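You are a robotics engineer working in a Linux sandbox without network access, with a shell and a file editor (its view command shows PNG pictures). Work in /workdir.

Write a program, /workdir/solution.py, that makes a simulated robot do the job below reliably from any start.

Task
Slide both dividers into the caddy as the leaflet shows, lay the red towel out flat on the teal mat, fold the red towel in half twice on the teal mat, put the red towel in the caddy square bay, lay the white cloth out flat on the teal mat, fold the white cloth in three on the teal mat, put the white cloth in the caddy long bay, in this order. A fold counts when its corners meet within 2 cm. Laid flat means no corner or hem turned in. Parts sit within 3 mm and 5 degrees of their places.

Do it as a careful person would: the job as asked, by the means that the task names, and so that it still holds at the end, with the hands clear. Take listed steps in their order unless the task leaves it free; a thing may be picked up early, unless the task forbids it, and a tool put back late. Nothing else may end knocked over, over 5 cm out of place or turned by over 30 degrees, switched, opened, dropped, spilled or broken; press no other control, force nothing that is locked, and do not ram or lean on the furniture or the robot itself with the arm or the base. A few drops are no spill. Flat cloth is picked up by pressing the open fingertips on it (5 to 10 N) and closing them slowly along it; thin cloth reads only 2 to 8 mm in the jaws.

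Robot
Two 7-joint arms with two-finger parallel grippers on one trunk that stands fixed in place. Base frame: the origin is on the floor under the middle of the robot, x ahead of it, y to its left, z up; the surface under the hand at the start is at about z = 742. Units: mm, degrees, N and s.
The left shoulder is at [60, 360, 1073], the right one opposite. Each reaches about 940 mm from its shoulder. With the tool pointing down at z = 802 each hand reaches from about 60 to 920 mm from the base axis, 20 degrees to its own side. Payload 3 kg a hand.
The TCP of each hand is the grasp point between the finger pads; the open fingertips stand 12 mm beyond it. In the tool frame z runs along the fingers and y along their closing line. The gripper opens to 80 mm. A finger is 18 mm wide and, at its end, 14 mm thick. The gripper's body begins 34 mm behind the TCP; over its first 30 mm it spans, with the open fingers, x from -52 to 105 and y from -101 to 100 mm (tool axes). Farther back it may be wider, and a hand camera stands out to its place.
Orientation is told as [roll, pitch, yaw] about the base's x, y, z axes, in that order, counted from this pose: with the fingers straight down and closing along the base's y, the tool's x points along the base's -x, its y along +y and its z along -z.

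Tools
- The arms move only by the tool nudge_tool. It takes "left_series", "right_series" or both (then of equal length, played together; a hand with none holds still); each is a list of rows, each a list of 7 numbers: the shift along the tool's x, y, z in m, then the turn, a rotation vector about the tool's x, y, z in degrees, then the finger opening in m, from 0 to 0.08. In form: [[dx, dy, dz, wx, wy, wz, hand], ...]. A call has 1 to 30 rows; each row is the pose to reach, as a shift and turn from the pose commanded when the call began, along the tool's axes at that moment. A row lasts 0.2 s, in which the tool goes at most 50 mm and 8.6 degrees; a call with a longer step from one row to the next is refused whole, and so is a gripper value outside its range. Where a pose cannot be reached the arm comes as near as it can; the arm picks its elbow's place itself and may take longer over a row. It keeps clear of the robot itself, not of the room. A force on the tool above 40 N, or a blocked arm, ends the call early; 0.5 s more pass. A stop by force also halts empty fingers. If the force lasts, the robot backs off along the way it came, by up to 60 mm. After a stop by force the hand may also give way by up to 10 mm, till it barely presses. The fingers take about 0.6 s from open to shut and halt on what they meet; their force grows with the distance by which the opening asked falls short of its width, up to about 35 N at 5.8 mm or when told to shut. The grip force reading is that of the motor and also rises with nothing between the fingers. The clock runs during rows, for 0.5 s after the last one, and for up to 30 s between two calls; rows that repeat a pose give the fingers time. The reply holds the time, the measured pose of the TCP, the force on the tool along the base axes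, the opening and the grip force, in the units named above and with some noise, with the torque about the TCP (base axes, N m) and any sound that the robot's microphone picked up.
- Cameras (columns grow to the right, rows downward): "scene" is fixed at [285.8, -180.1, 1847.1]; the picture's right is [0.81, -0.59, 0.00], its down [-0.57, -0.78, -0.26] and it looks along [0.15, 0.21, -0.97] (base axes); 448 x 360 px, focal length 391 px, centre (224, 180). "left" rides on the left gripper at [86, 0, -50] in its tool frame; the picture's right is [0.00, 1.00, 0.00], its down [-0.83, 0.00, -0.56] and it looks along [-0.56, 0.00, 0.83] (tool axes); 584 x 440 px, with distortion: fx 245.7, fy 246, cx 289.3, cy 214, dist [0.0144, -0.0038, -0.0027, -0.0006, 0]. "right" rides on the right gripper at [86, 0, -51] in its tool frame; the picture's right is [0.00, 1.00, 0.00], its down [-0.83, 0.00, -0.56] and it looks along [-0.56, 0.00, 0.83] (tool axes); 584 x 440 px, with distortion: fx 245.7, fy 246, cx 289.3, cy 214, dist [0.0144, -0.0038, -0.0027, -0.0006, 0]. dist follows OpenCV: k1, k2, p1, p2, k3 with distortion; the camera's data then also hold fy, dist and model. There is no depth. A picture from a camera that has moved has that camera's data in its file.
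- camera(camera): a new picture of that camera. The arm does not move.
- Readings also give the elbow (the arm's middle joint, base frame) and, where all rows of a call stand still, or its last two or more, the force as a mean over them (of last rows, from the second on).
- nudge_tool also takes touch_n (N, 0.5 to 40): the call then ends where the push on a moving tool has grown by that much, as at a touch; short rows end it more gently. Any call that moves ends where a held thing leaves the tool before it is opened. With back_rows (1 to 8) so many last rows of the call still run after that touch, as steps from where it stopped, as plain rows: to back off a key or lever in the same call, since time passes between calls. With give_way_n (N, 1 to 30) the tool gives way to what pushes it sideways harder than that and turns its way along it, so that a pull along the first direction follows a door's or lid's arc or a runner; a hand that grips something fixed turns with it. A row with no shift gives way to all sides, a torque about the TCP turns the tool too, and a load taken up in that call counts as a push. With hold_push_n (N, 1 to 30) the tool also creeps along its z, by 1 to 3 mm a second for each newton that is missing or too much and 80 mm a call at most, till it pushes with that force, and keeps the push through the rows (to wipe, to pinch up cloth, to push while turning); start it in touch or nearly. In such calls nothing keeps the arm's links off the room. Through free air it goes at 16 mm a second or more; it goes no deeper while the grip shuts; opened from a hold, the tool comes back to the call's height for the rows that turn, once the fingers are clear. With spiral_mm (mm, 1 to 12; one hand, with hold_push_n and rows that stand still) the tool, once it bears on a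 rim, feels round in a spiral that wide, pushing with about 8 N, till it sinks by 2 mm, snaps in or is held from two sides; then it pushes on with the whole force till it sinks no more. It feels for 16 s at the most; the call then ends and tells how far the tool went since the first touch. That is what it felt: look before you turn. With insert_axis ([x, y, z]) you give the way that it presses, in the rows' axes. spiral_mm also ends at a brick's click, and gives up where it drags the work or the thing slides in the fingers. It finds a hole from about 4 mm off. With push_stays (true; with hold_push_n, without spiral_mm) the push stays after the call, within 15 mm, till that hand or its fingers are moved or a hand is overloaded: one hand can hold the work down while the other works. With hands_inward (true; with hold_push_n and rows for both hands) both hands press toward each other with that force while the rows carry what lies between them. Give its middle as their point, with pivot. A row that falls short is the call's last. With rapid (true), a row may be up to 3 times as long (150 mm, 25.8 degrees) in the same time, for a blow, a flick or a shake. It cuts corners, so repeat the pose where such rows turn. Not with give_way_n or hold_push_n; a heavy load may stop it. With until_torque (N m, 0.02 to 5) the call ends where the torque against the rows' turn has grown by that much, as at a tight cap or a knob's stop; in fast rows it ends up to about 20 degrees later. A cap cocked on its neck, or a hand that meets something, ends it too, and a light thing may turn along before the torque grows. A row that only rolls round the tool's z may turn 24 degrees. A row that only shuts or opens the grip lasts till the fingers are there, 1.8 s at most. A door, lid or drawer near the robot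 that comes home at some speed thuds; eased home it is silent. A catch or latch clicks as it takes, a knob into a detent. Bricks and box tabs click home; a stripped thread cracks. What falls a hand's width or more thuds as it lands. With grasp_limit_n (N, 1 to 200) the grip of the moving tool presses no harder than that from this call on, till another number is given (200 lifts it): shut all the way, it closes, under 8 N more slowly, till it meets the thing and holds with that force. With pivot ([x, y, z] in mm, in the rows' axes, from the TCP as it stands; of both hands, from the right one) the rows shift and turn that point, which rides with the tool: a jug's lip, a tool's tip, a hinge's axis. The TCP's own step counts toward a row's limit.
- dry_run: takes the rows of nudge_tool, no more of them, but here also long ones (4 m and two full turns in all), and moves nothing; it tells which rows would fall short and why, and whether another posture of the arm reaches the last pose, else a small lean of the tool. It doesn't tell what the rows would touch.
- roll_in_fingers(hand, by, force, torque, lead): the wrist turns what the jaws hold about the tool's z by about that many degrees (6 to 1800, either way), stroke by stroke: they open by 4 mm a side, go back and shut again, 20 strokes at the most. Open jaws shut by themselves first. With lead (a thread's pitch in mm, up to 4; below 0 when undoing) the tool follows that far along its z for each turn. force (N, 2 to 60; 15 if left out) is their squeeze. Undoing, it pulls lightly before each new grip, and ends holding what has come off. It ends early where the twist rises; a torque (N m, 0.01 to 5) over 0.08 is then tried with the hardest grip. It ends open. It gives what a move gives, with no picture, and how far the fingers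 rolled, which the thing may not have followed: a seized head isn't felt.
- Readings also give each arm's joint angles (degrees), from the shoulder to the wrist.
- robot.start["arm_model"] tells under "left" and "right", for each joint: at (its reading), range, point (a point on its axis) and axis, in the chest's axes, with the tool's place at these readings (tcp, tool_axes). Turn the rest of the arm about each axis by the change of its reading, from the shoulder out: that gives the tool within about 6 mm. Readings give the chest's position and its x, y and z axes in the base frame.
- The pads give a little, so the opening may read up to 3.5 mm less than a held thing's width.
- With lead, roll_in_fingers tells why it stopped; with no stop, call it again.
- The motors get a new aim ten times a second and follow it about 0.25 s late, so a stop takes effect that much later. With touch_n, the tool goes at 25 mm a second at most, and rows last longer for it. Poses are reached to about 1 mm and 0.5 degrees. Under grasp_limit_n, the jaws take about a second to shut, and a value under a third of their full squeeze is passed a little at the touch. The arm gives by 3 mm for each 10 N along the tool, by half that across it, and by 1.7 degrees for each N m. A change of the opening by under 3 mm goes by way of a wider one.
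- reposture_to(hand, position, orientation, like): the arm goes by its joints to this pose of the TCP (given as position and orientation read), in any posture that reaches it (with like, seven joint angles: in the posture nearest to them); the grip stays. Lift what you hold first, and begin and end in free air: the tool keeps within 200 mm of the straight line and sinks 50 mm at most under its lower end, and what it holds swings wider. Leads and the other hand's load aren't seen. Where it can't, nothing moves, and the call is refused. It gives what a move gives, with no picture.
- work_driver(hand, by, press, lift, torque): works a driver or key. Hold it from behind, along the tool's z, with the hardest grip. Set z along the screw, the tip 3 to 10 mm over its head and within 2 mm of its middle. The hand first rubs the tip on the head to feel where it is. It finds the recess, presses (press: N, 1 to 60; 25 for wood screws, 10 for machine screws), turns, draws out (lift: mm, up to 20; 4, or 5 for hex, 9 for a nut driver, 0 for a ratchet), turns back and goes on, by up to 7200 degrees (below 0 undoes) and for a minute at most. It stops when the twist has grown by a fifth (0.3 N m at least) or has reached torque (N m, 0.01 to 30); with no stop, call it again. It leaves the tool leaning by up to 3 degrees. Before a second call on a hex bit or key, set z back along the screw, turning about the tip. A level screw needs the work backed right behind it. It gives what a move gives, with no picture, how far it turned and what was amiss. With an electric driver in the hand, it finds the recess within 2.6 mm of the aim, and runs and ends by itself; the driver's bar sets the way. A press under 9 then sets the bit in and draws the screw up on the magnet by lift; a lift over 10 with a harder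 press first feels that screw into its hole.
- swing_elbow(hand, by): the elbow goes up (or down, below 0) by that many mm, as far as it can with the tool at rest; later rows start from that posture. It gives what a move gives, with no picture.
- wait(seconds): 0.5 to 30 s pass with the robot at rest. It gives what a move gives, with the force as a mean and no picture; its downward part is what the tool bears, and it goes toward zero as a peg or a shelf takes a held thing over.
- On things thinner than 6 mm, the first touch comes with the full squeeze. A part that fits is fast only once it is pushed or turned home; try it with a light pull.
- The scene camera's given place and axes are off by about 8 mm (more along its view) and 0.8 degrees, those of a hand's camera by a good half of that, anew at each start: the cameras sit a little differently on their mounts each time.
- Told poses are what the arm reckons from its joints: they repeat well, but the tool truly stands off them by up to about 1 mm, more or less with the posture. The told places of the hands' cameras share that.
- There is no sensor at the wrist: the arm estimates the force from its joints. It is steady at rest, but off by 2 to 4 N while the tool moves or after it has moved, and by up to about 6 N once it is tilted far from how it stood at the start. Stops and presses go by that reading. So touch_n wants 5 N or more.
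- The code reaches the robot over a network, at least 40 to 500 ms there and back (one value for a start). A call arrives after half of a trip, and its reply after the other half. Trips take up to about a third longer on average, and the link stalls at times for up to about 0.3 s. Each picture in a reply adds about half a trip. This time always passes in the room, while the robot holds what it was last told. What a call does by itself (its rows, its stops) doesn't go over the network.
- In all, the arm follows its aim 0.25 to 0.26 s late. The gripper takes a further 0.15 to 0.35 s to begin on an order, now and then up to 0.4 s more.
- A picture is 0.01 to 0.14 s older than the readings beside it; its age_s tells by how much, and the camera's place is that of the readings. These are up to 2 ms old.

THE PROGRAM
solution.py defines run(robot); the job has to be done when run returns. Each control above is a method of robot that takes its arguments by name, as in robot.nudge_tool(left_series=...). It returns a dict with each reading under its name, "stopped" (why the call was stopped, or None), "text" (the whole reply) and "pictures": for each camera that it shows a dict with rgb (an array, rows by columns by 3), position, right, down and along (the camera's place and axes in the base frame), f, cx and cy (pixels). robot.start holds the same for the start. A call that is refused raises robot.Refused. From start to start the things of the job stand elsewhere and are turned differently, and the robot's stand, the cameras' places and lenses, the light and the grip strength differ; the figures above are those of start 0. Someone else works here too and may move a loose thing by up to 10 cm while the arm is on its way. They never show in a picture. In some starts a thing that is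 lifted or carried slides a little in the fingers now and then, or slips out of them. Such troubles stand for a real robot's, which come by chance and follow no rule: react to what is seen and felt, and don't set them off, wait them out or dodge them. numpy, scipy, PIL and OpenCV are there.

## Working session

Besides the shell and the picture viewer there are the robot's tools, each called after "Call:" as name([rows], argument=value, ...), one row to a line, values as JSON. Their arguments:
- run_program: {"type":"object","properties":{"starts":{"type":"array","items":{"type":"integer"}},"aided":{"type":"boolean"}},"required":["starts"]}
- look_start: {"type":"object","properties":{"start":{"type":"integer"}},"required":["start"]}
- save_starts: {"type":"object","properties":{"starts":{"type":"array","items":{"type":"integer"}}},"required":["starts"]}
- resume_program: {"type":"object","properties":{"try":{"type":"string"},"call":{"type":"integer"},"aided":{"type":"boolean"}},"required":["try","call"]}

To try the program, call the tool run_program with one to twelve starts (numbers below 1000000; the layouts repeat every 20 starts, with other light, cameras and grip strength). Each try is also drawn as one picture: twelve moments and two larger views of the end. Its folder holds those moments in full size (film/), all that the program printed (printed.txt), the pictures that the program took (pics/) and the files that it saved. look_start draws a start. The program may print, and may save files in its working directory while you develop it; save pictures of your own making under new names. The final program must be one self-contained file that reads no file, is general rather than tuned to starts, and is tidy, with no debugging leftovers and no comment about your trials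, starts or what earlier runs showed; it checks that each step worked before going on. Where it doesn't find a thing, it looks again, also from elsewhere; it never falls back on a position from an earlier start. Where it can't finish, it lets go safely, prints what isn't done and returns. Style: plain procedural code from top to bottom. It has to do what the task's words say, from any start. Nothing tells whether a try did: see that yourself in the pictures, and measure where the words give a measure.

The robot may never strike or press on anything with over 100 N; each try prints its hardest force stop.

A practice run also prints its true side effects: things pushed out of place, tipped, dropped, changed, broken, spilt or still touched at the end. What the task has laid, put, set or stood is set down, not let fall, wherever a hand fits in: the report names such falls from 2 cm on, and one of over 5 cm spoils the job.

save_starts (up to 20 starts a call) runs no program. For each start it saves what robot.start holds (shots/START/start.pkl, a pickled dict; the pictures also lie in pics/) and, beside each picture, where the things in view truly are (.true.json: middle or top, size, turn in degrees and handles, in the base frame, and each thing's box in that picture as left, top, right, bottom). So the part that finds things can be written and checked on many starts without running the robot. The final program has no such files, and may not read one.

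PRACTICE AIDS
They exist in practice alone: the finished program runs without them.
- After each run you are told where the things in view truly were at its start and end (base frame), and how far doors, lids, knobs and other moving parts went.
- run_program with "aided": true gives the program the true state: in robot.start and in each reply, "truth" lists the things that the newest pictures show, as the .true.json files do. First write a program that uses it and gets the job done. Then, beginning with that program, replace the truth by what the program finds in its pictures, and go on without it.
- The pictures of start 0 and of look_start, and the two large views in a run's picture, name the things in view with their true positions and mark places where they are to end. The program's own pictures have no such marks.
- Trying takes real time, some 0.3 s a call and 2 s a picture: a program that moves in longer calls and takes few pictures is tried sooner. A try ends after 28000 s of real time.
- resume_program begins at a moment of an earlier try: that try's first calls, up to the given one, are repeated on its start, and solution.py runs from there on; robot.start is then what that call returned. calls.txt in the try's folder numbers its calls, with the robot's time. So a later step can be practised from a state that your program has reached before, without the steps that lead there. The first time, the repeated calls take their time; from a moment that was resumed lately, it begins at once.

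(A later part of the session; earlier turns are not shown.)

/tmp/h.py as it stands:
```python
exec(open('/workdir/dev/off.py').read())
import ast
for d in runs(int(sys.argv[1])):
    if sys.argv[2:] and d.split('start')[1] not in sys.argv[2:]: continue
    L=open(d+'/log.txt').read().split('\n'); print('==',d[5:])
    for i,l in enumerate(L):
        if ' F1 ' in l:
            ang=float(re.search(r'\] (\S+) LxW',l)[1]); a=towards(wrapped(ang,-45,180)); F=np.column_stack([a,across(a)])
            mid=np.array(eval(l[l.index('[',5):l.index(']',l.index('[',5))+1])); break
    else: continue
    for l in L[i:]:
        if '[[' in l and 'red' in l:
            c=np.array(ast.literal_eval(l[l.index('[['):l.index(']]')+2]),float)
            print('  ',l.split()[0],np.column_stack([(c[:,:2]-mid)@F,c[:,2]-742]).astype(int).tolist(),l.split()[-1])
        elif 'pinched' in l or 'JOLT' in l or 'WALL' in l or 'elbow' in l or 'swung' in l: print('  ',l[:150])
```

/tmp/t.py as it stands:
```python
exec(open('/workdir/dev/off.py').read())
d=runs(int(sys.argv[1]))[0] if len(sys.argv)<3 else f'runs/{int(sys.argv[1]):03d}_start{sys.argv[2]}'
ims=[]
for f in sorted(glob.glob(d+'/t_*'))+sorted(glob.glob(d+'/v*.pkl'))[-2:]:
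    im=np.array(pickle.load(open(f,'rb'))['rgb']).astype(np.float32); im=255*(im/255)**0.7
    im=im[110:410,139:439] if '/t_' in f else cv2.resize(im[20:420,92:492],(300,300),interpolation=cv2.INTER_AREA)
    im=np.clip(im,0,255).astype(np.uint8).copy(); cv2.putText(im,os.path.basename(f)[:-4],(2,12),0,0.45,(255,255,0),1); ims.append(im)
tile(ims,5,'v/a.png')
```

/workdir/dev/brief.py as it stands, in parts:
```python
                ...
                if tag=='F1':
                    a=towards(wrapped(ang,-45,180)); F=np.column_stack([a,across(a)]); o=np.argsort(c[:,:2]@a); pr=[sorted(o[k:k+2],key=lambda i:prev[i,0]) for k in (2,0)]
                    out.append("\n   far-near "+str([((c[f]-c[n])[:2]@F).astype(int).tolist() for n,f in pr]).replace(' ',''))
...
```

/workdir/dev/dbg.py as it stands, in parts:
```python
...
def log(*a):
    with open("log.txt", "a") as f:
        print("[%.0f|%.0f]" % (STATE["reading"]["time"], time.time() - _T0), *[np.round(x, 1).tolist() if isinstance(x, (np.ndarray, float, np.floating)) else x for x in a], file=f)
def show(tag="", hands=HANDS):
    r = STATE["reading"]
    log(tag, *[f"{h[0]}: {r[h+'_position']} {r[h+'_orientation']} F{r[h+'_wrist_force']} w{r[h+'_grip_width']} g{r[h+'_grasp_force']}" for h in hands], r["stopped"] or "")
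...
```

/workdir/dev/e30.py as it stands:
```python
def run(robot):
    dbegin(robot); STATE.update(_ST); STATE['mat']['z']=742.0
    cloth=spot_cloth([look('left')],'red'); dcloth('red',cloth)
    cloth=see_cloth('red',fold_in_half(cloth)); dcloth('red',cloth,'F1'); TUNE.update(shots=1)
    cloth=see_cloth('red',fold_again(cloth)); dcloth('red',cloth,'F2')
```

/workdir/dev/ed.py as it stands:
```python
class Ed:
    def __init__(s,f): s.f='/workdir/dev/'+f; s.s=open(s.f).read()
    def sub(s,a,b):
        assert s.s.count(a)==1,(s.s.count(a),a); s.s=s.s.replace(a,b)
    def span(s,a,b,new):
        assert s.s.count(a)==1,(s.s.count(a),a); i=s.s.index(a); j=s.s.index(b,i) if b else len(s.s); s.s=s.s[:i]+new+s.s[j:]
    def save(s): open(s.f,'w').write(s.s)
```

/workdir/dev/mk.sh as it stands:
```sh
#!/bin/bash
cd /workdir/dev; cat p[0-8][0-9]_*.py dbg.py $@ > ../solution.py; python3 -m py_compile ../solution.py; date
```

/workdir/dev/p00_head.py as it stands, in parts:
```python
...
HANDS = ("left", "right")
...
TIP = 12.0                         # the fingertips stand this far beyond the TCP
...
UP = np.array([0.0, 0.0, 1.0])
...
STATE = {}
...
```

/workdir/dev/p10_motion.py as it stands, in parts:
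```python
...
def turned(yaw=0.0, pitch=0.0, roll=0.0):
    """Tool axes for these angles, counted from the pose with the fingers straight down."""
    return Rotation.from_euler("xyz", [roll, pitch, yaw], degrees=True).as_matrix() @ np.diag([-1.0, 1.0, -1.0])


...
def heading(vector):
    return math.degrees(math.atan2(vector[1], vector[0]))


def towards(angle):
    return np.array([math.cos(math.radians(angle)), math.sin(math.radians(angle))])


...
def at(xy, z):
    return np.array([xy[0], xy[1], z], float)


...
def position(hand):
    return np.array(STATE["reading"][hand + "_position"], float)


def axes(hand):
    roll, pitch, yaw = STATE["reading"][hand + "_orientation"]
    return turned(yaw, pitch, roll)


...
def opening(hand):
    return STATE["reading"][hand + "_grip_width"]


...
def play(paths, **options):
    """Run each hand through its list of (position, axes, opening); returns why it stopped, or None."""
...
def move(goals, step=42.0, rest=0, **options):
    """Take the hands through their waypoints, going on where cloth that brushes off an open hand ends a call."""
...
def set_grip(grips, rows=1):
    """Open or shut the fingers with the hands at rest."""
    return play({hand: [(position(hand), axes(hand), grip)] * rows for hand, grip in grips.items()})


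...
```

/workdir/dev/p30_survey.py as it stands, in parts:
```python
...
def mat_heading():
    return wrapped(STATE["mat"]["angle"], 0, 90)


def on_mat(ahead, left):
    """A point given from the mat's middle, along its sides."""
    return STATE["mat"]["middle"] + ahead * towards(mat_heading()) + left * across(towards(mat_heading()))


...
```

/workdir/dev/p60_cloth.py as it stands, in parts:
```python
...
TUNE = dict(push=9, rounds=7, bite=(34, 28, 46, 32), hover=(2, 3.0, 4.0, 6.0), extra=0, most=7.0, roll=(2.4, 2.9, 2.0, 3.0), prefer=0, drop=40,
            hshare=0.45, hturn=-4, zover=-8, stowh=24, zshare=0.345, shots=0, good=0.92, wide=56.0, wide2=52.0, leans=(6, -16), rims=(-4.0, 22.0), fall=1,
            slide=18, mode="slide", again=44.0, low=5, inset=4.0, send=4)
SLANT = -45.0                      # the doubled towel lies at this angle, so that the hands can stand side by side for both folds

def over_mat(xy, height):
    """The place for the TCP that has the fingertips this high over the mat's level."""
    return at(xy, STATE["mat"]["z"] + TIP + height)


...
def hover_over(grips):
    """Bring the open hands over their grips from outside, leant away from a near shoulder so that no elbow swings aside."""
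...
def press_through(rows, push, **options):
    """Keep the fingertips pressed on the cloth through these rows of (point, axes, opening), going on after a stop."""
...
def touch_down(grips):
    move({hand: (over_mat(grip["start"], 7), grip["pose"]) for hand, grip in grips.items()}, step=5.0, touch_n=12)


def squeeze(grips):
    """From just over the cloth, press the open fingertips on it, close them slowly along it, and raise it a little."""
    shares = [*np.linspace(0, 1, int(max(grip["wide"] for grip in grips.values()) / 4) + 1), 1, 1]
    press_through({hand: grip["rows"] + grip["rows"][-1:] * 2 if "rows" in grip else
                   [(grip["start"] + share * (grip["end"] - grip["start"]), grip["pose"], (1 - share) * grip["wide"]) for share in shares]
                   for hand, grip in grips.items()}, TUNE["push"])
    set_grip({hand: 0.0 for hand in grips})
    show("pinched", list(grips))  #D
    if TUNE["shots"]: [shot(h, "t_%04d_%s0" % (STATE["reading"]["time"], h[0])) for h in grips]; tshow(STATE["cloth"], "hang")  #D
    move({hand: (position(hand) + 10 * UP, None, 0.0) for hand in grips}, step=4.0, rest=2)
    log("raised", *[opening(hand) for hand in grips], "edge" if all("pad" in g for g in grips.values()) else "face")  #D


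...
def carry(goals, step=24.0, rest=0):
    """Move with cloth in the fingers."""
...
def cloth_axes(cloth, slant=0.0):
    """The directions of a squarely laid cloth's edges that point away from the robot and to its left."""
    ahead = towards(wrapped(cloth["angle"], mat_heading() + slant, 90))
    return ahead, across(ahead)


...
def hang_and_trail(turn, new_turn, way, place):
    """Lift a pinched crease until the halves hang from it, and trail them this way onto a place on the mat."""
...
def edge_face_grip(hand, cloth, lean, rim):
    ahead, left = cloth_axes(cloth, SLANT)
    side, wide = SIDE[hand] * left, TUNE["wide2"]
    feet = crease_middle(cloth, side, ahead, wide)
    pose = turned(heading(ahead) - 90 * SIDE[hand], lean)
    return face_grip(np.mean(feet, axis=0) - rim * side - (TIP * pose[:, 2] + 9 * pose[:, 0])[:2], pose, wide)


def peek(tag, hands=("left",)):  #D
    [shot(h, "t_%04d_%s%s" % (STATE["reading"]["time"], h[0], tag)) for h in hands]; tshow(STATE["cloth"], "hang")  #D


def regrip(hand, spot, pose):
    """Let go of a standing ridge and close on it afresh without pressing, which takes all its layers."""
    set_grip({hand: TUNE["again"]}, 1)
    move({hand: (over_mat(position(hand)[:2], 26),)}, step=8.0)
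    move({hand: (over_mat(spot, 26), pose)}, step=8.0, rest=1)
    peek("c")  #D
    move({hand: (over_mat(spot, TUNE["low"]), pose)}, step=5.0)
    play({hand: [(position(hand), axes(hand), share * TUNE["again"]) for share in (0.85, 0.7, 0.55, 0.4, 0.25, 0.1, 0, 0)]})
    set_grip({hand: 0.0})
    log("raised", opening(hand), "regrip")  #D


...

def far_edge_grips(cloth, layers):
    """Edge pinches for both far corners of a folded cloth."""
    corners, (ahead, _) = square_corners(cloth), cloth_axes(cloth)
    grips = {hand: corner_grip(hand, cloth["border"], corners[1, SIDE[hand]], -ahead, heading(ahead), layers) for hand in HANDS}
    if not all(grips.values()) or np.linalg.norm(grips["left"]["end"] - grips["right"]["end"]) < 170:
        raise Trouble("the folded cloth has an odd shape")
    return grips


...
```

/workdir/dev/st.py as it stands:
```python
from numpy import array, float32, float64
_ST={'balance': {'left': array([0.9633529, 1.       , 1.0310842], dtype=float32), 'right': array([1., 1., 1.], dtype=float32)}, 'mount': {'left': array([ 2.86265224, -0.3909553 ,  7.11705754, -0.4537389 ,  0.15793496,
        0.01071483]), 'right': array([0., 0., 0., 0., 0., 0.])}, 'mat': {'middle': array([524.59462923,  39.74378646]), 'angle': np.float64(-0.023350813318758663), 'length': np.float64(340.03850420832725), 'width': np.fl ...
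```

```bash
cd /workdir/dev; cp p60_cloth.py old_p60_l.txt
python3 - <<'E'
import sys; sys.path.insert(0,'/workdir/dev')
from ed import Ed
e=Ed('p60_cloth.py')
e.span('def regrip(','def far_edge_grips(','''def gather(hand, grip):
    """Close the fingers just over the mat without pressing, which takes all layers of a hump between them."""
    move({hand: (over_mat(grip["start"], TUNE["low"]) + 9 * abs(grip["pose"][2, 0]) * UP, grip["pose"])}, step=5.0)
    peek("c")  #D
    play({hand: [(position(hand), axes(hand), share * grip["wide"]) for share in [*np.linspace(0.9, 0, 10), 0]]})
    set_grip({hand: 0.0})
    log("raised", opening(hand), "regrip")  #D


def fold_again(cloth):
    """Double the cloth again. The right hand lifts the first crease's middle, and the left one takes the hump that this raises at the hems."""
    ahead, left = cloth_axes(cloth, SLANT)
    grips = {hand: edge_face_grip(hand, cloth, lean, rim) for hand, lean, rim in zip(HANDS, TUNE["leans"], TUNE["rims"])}
    grips["left"]["wide"] = TUNE["again"]
    log("GRIPS", grips["left"]["end"], grips["right"]["end"], np.linalg.norm(grips["left"]["end"] - grips["right"]["end"]))  #D
    hover_over(grips)
    touch_down({"right": grips["right"]})
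    squeeze({"right": grips["right"]})
    peek("a")  #D
    for height in TUNE["humps"]:
        carry({"right": (over_mat(grips["right"]["end"] + (height / 80) ** 2 * TUNE["inward"] * left, height), turned(heading(ahead) + 90, -height / 7))}, step=8.0, rest=1)
        peek("b")  #D
    gather("left", grips["left"])
    carry({hand: (at(position(hand), STATE["mat"]["z"] + TIP + 45),) for hand in HANDS}, step=6.0)
    peek("d")  #D
    TUNE["shots"] = 1  #D
    return hang_and_trail(heading(ahead), mat_heading(), towards(mat_heading()), on_mat(10, 16))


''')
e.sub('''leans=(6, -16), rims=(-4.0, 22.0)''','''leans=(-13, 0), rims=(4.0, -2.0)''')
e.sub('''slide=18, mode="slide", again=44.0, low=5, inset=4.0,''','''again=64.0, low=3, humps=(28, 44, 60, 76, 45), inward=10,''')
e.save()
E
sed -i 's/; TUNE.update(shots=1)//' e30.py
./mk.sh st.py e30.py; python3 undefined.py
```

```text
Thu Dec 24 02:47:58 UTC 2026
TUNE missing set() unused set()
```

Call:
resume_program(try="032_start0", call=83, aided=true)

```text
start 0: the program ran to its end; ended at 342 s after 58 calls; force stops 1, the hardest at 40 N; side effects: none; picture: runs/037_start0/film.png
truly, at the start (base frame, mm): long divider middle [510.0, 476.0, 769.0], turned -90.0 degrees; short divider middle [510.0, 417.0, 769.0], turned -90.0 degrees; red towel middle [449.0, 309.0, 756.0], its own corners [[382.0, 377.0, 753.0], [386.0, 242.0, 742.0], [508.0, 230.0, 749.0], [533.0, 359.0, 741.0]], 31% lying open; teal mat top [525.0, 40.0, 742.0], turned -90.0 degrees; caddy square bay top [457.0, -232.0, 744.0], turned -90.0 degrees; white cloth middle [624.0, 300.0, 755.0], its own corners [[575.0, 381.0, 741.0], [577.0, 242.0, 741.0], [705.0, 211.0, 741.0], [681.0, 391.0, 741.0]], 36%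 lying open; caddy long bay top [510.0, -382.0, 744.0], turned -90.0 degrees; caddy middle [510.0, -295.0, 760.0], turned -90.0 degrees; leaflet middle [883.0, -29.0, 873.0], turned -98.0 degrees
truly, at the end (base frame, mm): long divider middle [510.0, 476.0, 769.0], turned -90.0 degrees; short divider middle [510.0, 417.0, 769.0], turned -90.0 degrees; red towel middle [565.0, 47.0, 752.0], its own corners [[478.0, 98.0, 743.0], [495.0, 82.0, 743.0], [511.0, 76.0, 743.0], [510.0, 109.0, 744.0]], 26% lying open; teal mat top [525.0, 40.0, 742.0], turned -90.0 degrees; caddy square bay top [457.0, -232.0, 744.0], turned -90.0 degrees; white cloth middle [624.0, 300.0, 755.0], its own corners [[575.0, 381.0, 741.0], [577.0, 242.0, 741.0], [705.0, 211.0, 741.0], [681.0, 391.0, 741.0]], 36% lying open; caddy long bay top [510.0, -382.0, 744.0], turned -90.0 degrees; caddy middle [510.0, -295.0, 760.0], turned -90.0 degrees; leaflet middle [883.0, -29.0, 873.0], turned -98.0 degrees
```

```bash
cd /workdir; python3 /tmp/h.py 37;  python3 /tmp/t.py 37
```

```text
== 037_start0
   [254|134] [[-134, 61, 1], [124, 60, 1], [125, 60, 9], [-127, 58, 4]] 759.0
   [260|138] swung left [17, 23, 2, 112, 13, 51, -125] 
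   [263|142] swung right [65, 13, -25, 130, 8, 38, -10] 
   [269|146] elbow! left 108.9 108.8 [-12, 41, 36, 115, -19, 37, -101]
   [284|181] pinched r: [500.9, 15.4, 756.8] [0.3, -0.3, 43.9] F[-2.2, 0.8, 7.8] w8.6 g26.7 
   [286|189] [[-134, 40, 1], [124, 56, 1], [127, 37, 10], [-116, 37, 4]] 780.0
   [288|197] [[-130, 25, 1], [123, 53, 2], [125, 34, 10], [-113, 25, 4]] 790.0
   [291|204] [[-127, 19, 1], [117, 46, 2], [120, 27, 9], [-109, 19, 3]] 808.0
   [293|212] [[-122, 13, 1], [112, 40, 1], [112, 20, 8], [-105, 15, 3]] 824.0
   [296|218] [[-116, 4, 1], [106, 29, 1], [106, 9, 5], [-99, 7, 3]] 840.0
   [299|226] [[-116, 4, 1], [106, 29, 2], [102, 11, 12], [-100, 6, 4]] 810.0
   [302|234] [[-116, 4, 1], [106, 29, 2], [102, 11, 12], [-100, 6, 3]] 809.0
   [312|263] [[-106, 24, 4], [93, 38, 1], [91, 22, 11], [-70, 39, 12]] 821.0
   [317|282] [[-107, -37, 28], [-77, -22, 37], [-66, -31, 40], [-133, -65, 82]] 916.0
   [335|321] swung right [-7, -28, -9, 155, -5, 52, -42] 
   [340|325] swung left [12, 25, 18, 85, 2, 86, 29] 
   [342|328] [[-72, -15, 1], [-49, -14, 1], [-34, -7, 1], [-58, 15, 2]] 777.0
```

View /workdir/v/a.png

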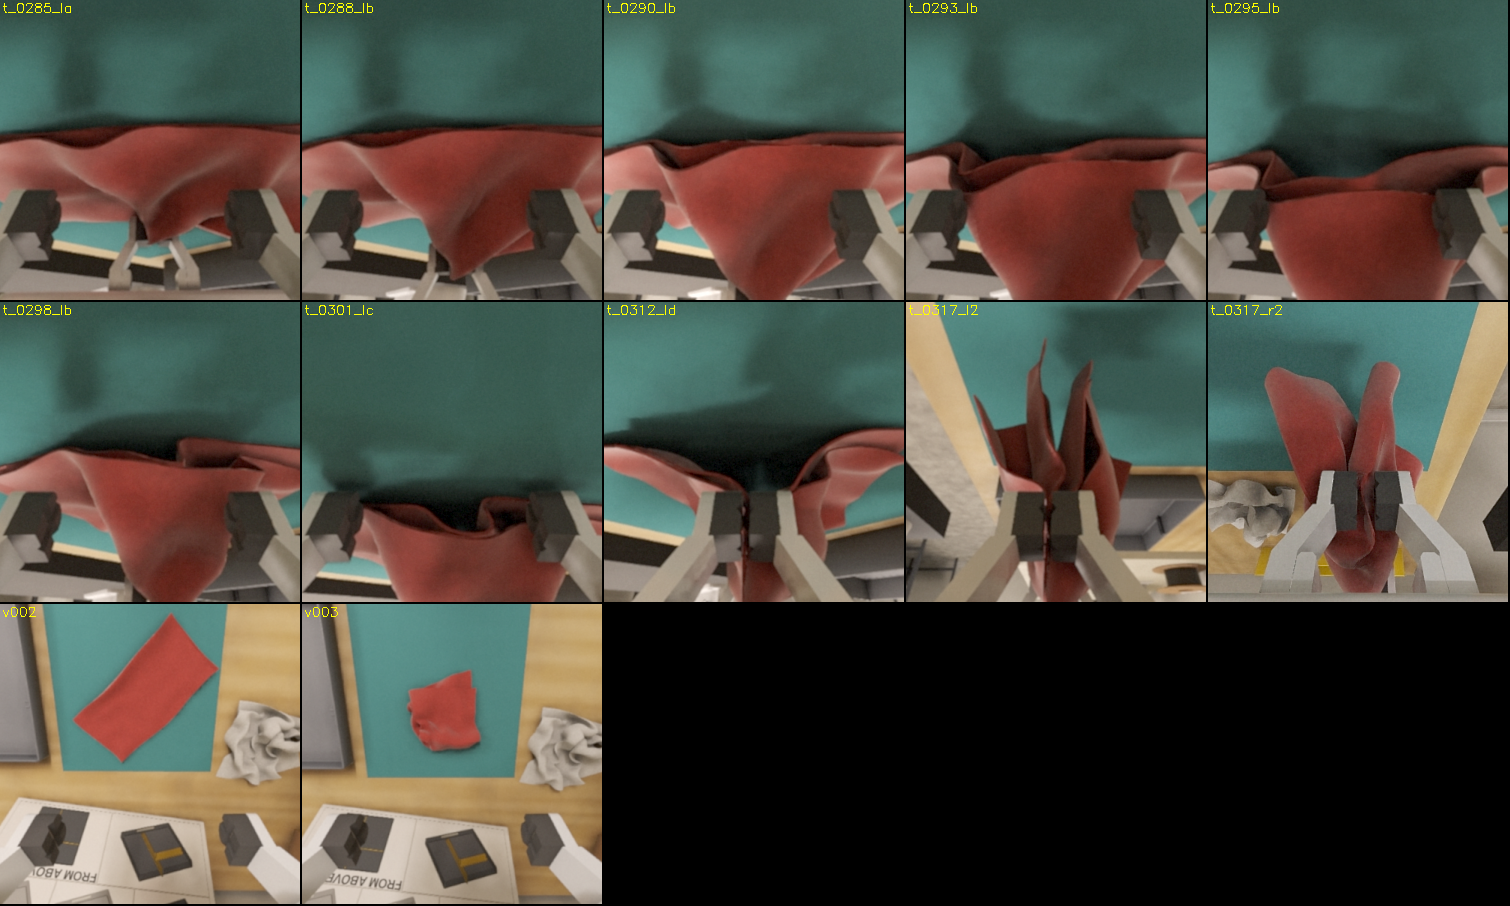

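```bash
cd /workdir/dev
python3 - <<'E'
import sys; sys.path.insert(0,'/workdir/dev')
from ed import Ed
e=Ed('p60_cloth.py')
e.span('def gather(','def far_edge_grips(','''def closing_rows(grip):
    shares = [*np.linspace(0, 1, int(grip["wide"] / 4) + 1), 1, 1]
    return [(grip["start"] + share * (grip["end"] - grip["start"]), grip["pose"], (1 - share) * grip["wide"]) for share in shares]


def fold_again(cloth):
    """Double the cloth again, by a ridge across its middle.

    A pinch takes only the upper layer. So its ridge is first drawn back off the lower hem; then the left hand pinches
    that hem up into it, and closes on both once the upper ridge has come forward again.
    """
    ahead, left = cloth_axes(cloth, SLANT)
    slide = -TUNE["slide"] * left
    upper = {hand: edge_face_grip(hand, cloth, lean, rim) for hand, lean, rim in zip(HANDS, TUNE["leans"], TUNE["rims"])}
    lower, both = edge_face_grip("left", cloth, TUNE["lowlean"], TUNE["lap"] - 18), edge_face_grip("left", cloth, 0, TUNE["inset"])
    log("GRIPS", upper["left"]["end"], upper["right"]["end"], np.linalg.norm(upper["left"]["end"] - upper["right"]["end"]))  #D
    hover_over(upper)
    touch_down(upper)
    press_through({hand: closing_rows(dict(grip, end=grip["end"] + slide)) for hand, grip in upper.items()}, TUNE["push"], push_stays=True)
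    show("pinched")  #D
    peek("a")  #D
    move({"left": [(position("left") + 7 * UP,), (position("left") + 9 * UP, None, lower["wide"])]}, step=4.0, rest=3)
    move({"left": (over_mat(lower["start"], 12), lower["pose"])}, step=8.0)
    touch_down({"left": lower})
    peek("b")  #D
    press_through({"left": closing_rows(lower)}, TUNE["push"])
    show("pinched")  #D
    peek("c")  #D
    if TUNE["again"]:
        move({"left": [(position("left") + 5 * UP,), (position("left") + 7 * UP, None, TUNE["again"])]}, step=4.0, rest=2)
        move({"left": (over_mat(lower["start"], TUNE["high"]), both["pose"])}, step=8.0)
        carry({"right": [(position("right") + 4 * UP,), (over_mat(upper["right"]["start"] + TUNE["fore"] * left, 7),)]}, step=6.0)
        move({"left": (over_mat(both["start"], TUNE["low"]),)}, step=6.0)
        peek("d")  #D
        play({"left": [(position("left"), axes("left"), share * TUNE["again"]) for share in (0.8, 0.6, 0.4, 0.2, 0, 0)]})
        set_grip({"left": 0.0})
    else:
        carry({"left": (over_mat(lower["start"], 8),), "right": (over_mat(upper["right"]["start"] + 0.6 * slide, 8),)}, step=6.0)
    log("raised", opening("left"), opening("right"), "regrip")  #D
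    carry({hand: (at(position(hand), STATE["mat"]["z"] + TIP + 30),) for hand in HANDS}, step=6.0)
    peek("e")  #D
    TUNE["shots"] = 1  #D
    return hang_and_trail(heading(ahead), mat_heading(), towards(mat_heading()), on_mat(10, 16))


''')
e.sub('''    shares = [*np.linspace(0, 1, int(max(grip["wide"] for grip in grips.values()) / 4) + 1), 1, 1]
    press_through({hand: grip["rows"] + grip["rows"][-1:] * 2 if "rows" in grip else
                   [(grip["start"] + share * (grip["end"] - grip["start"]), grip["pose"], (1 - share) * grip["wide"]) for share in shares]
                   for hand, grip in grips.items()}, TUNE["push"])''','''    press_through({hand: grip["rows"] + grip["rows"][-1:] * 2 if "rows" in grip else closing_rows(grip) for hand, grip in grips.items()}, TUNE["push"])''')
e.sub('''leans=(-13, 0), rims=(4.0, -2.0)''','''leans=(-3, -15), rims=(3.0, 14.0)''')
e.sub('''again=64.0, low=3, humps=(28, 44, 60, 76, 45), inward=10,''','''again=30.0, low=8, high=24, fore=0, slide=20, lap=13, lowlean=4, inset=3.0,''')
e.sub('SLANT = -45.0 ','SLANT = -30.0 ')
e.save()
E
sed -i "s/wrapped(ang,-45,180)/wrapped(ang,-35,180)/" brief.py
./mk.sh st.py e30.py; python3 undefined.py
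```

```text
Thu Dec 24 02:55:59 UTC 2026
TUNE missing set() unused set()
```

Call:
resume_program(try="032_start0", call=83, aided=true)

```text
start 0: the program ran to its end; ended at 338 s after 54 calls; force stops 0; side effects: none; picture: runs/038_start0/film.png
truly, at the start (base frame, mm): long divider middle [510.0, 476.0, 769.0], turned -90.0 degrees; short divider middle [510.0, 417.0, 769.0], turned -90.0 degrees; red towel middle [449.0, 309.0, 756.0], its own corners [[382.0, 377.0, 753.0], [386.0, 242.0, 742.0], [508.0, 230.0, 749.0], [533.0, 359.0, 741.0]], 31% lying open; teal mat top [525.0, 40.0, 742.0], turned -90.0 degrees; caddy square bay top [457.0, -232.0, 744.0], turned -90.0 degrees; white cloth middle [624.0, 300.0, 755.0], its own corners [[575.0, 381.0, 741.0], [577.0, 242.0, 741.0], [705.0, 211.0, 741.0], [681.0, 391.0, 741.0]], 36% lying open; caddy long bay top [510.0, -382.0, 744.0], turned -90.0 degrees; caddy middle [510.0, -295.0, 760.0], turned -90.0 degrees; leaflet middle [883.0, -29.0, 873.0], turned -98.0 degrees
truly, at the end (base frame, mm): long divider middle [510.0, 476.0, 769.0], turned -90.0 degrees; short divider middle [510.0, 417.0, 769.0], turned -90.0 degrees; red towel middle [545.0, 53.0, 751.0], its own corners [[475.0, 117.0, 743.0], [483.0, 111.0, 743.0], [504.0, 111.0, 743.0], [495.0, 111.0, 751.0]], 27% lying open; teal mat top [525.0, 40.0, 742.0], turned -90.0 degrees; caddy square bay top [457.0, -232.0, 744.0], turned -90.0 degrees; white cloth middle [624.0, 300.0, 755.0], its own corners [[575.0, 381.0, 741.0], [577.0, 242.0, 741.0], [705.0, 211.0, 741.0], [681.0, 391.0, 741.0]], 36% lying open; caddy long bay top [510.0, -382.0, 744.0], turned -90.0 degrees; caddy middle [510.0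, -295.0, 760.0], turned -90.0 degrees; leaflet middle [883.0, -29.0, 873.0], turned -98.0 degrees
```

```bash
cd /workdir; python3 /tmp/h.py 38; grep "WALL\|elbow\|STOP" runs/038_start0/log.txt | cut -c1-150; python3 /tmp/t.py 38
```

```text
== 038_start0
   [248|90] [[-135, 59, 1], [124, 61, 1], [122, 61, 10], [-130, 51, 4]] 759.0
   [254|93] swung left [25, 17, -4, 122, 6, 41, -105] 
   [257|95] swung right [57, 11, -19, 137, 26, 19, -43] 
   [263|100] elbow! left 126.4 125.9 [-14, 40, 39, 120, -40, 34, -68]
   [270|121] pinched l: [555.6, 85.1, 756.9] [0.4, -2.8, -121.3] F[1.5, 4.0, 11.3] w2.8 g16.0 r: [511.9, 1.5, 758.3] [0.3, -15.3, 58.8] F[4.5, 6.6, 9.3] 
   [270|123] [[-135, 51, 1], [124, 59, 2], [99, 47, 9], [-107, 39, 5]] 783.0
   [277|145] [[-135, 51, 1], [124, 59, 2], [101, 47, 9], [-109, 37, 4]] 783.0
   [281|158] JOLT l: [569.0, 106.5, 756.1] [-0.2, 4.0, -121.4] F[0.3, -1.4, 2.9] w34.8 g0.1 stopped in row 10 (left hand): the held thing left the tool; 
   [291|195] pinched l: [567.9, 107.1, 755.9] [0.0, 3.7, -121.3] F[-3.4, 2.4, 9.7] w2.4 g11.6 r: [511.4, 1.1, 758.3] [0.2, -15.3, 58.8] F[3.5, 3.7, 10.5]
   [291|197] [[-117, 62, 1], [101, 71, 2], [83, 56, 11], [-101, 44, 4]] 784.0
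   [299|226] [[-117, 62, 1], [103, 70, 2], [91, 60, 11], [-108, 49, 4]] 781.0
   [311|269] [[-113, 63, 1], [99, 71, 2], [83, 65, 9], [-95, 60, 5]] 801.0
   [316|288] [[-121, 6, 21], [-101, 14, 27], [-96, 13, 48], [-133, -1, 46]] 911.0
   [330|318] swung right [-7, -28, -9, 155, -5, 51, -42] 
   [335|321] swung left [12, 25, 17, 85, 1, 86, 29] 
   [337|324] [[-88, 19, 1], [-79, 18, 1], [-61, 29, 1], [-68, 24, 9]] 776.0
[263|100] elbow! left 126.4 125.9 [-14, 40, 39, 120, -40, 34, -68]
```

View /workdir/v/a.png

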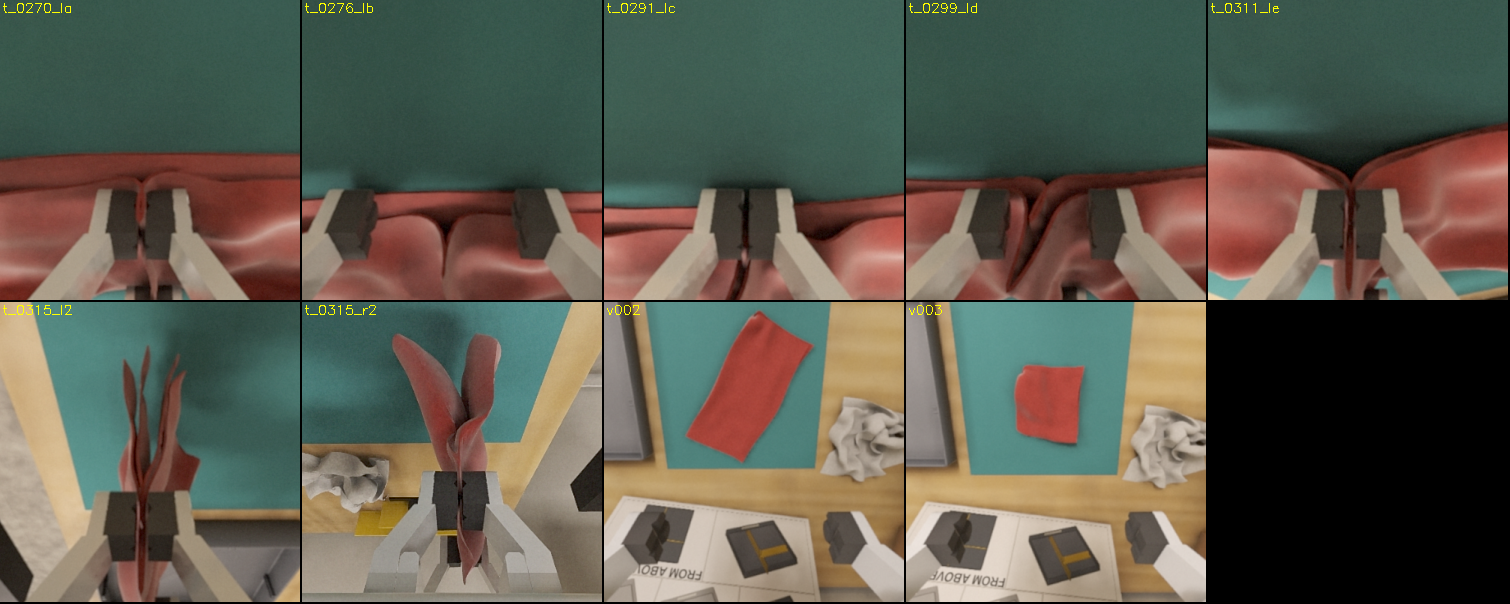

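```bash
cd /workdir/dev
python3 - <<'E'
import sys; sys.path.insert(0,'/workdir/dev')
from ed import Ed
e=Ed('p60_cloth.py')
e.sub('''    lower, both = edge_face_grip("left", cloth, TUNE["lowlean"], TUNE["lap"] - 18), edge_face_grip("left", cloth, 0, TUNE["inset"])
''','''    lower, both = edge_face_grip("left", cloth, TUNE["lowlean"], TUNE["lap"] - 18), edge_face_grip("left", cloth, -6, TUNE["inset"])
    upper["left"]["wide"], lower["wide"] = TUNE["wides"]
''')
e.sub('''leans=(-3, -15), rims=(3.0, 14.0)''','''leans=(-8, -14), rims=(4.0, 13.0), wides=(36.0, 72.0)''')
e.sub('''low=8, high=24''','''low=10, high=26''')
e.sub('''    peek("a")  #D
    move({"left": [(position("left") + 7''','''    move({"left": [(position("left") + 7''')
e.save()
E
python3 - <<'E'
s=open('/workdir/dev/e31.py').read()
i=s.index("    var=["); j=s.index("[k]\n",i)
s=s[:i]+"""    var=[dict(low=7),dict(low=13),dict(wides=(28,72)),dict(wides=(44,78)),dict(wides=(36,64)),dict(wides=(28,60),again=26.0),dict(again=40.0),dict(again=0),
         dict(wides=(44,72),low=14,fore=3),dict(wides=(32,66),slide=24),dict(wides=(36,78),again=34.0,low=14,high=30),dict(wide2=64.0)]"""+s[j:]
open('/workdir/dev/e31.py','w').write(s)
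E
./mk.sh e31.py; python3 undefined.py
```

```text
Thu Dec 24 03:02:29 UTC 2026
TUNE missing set() unused set()
```

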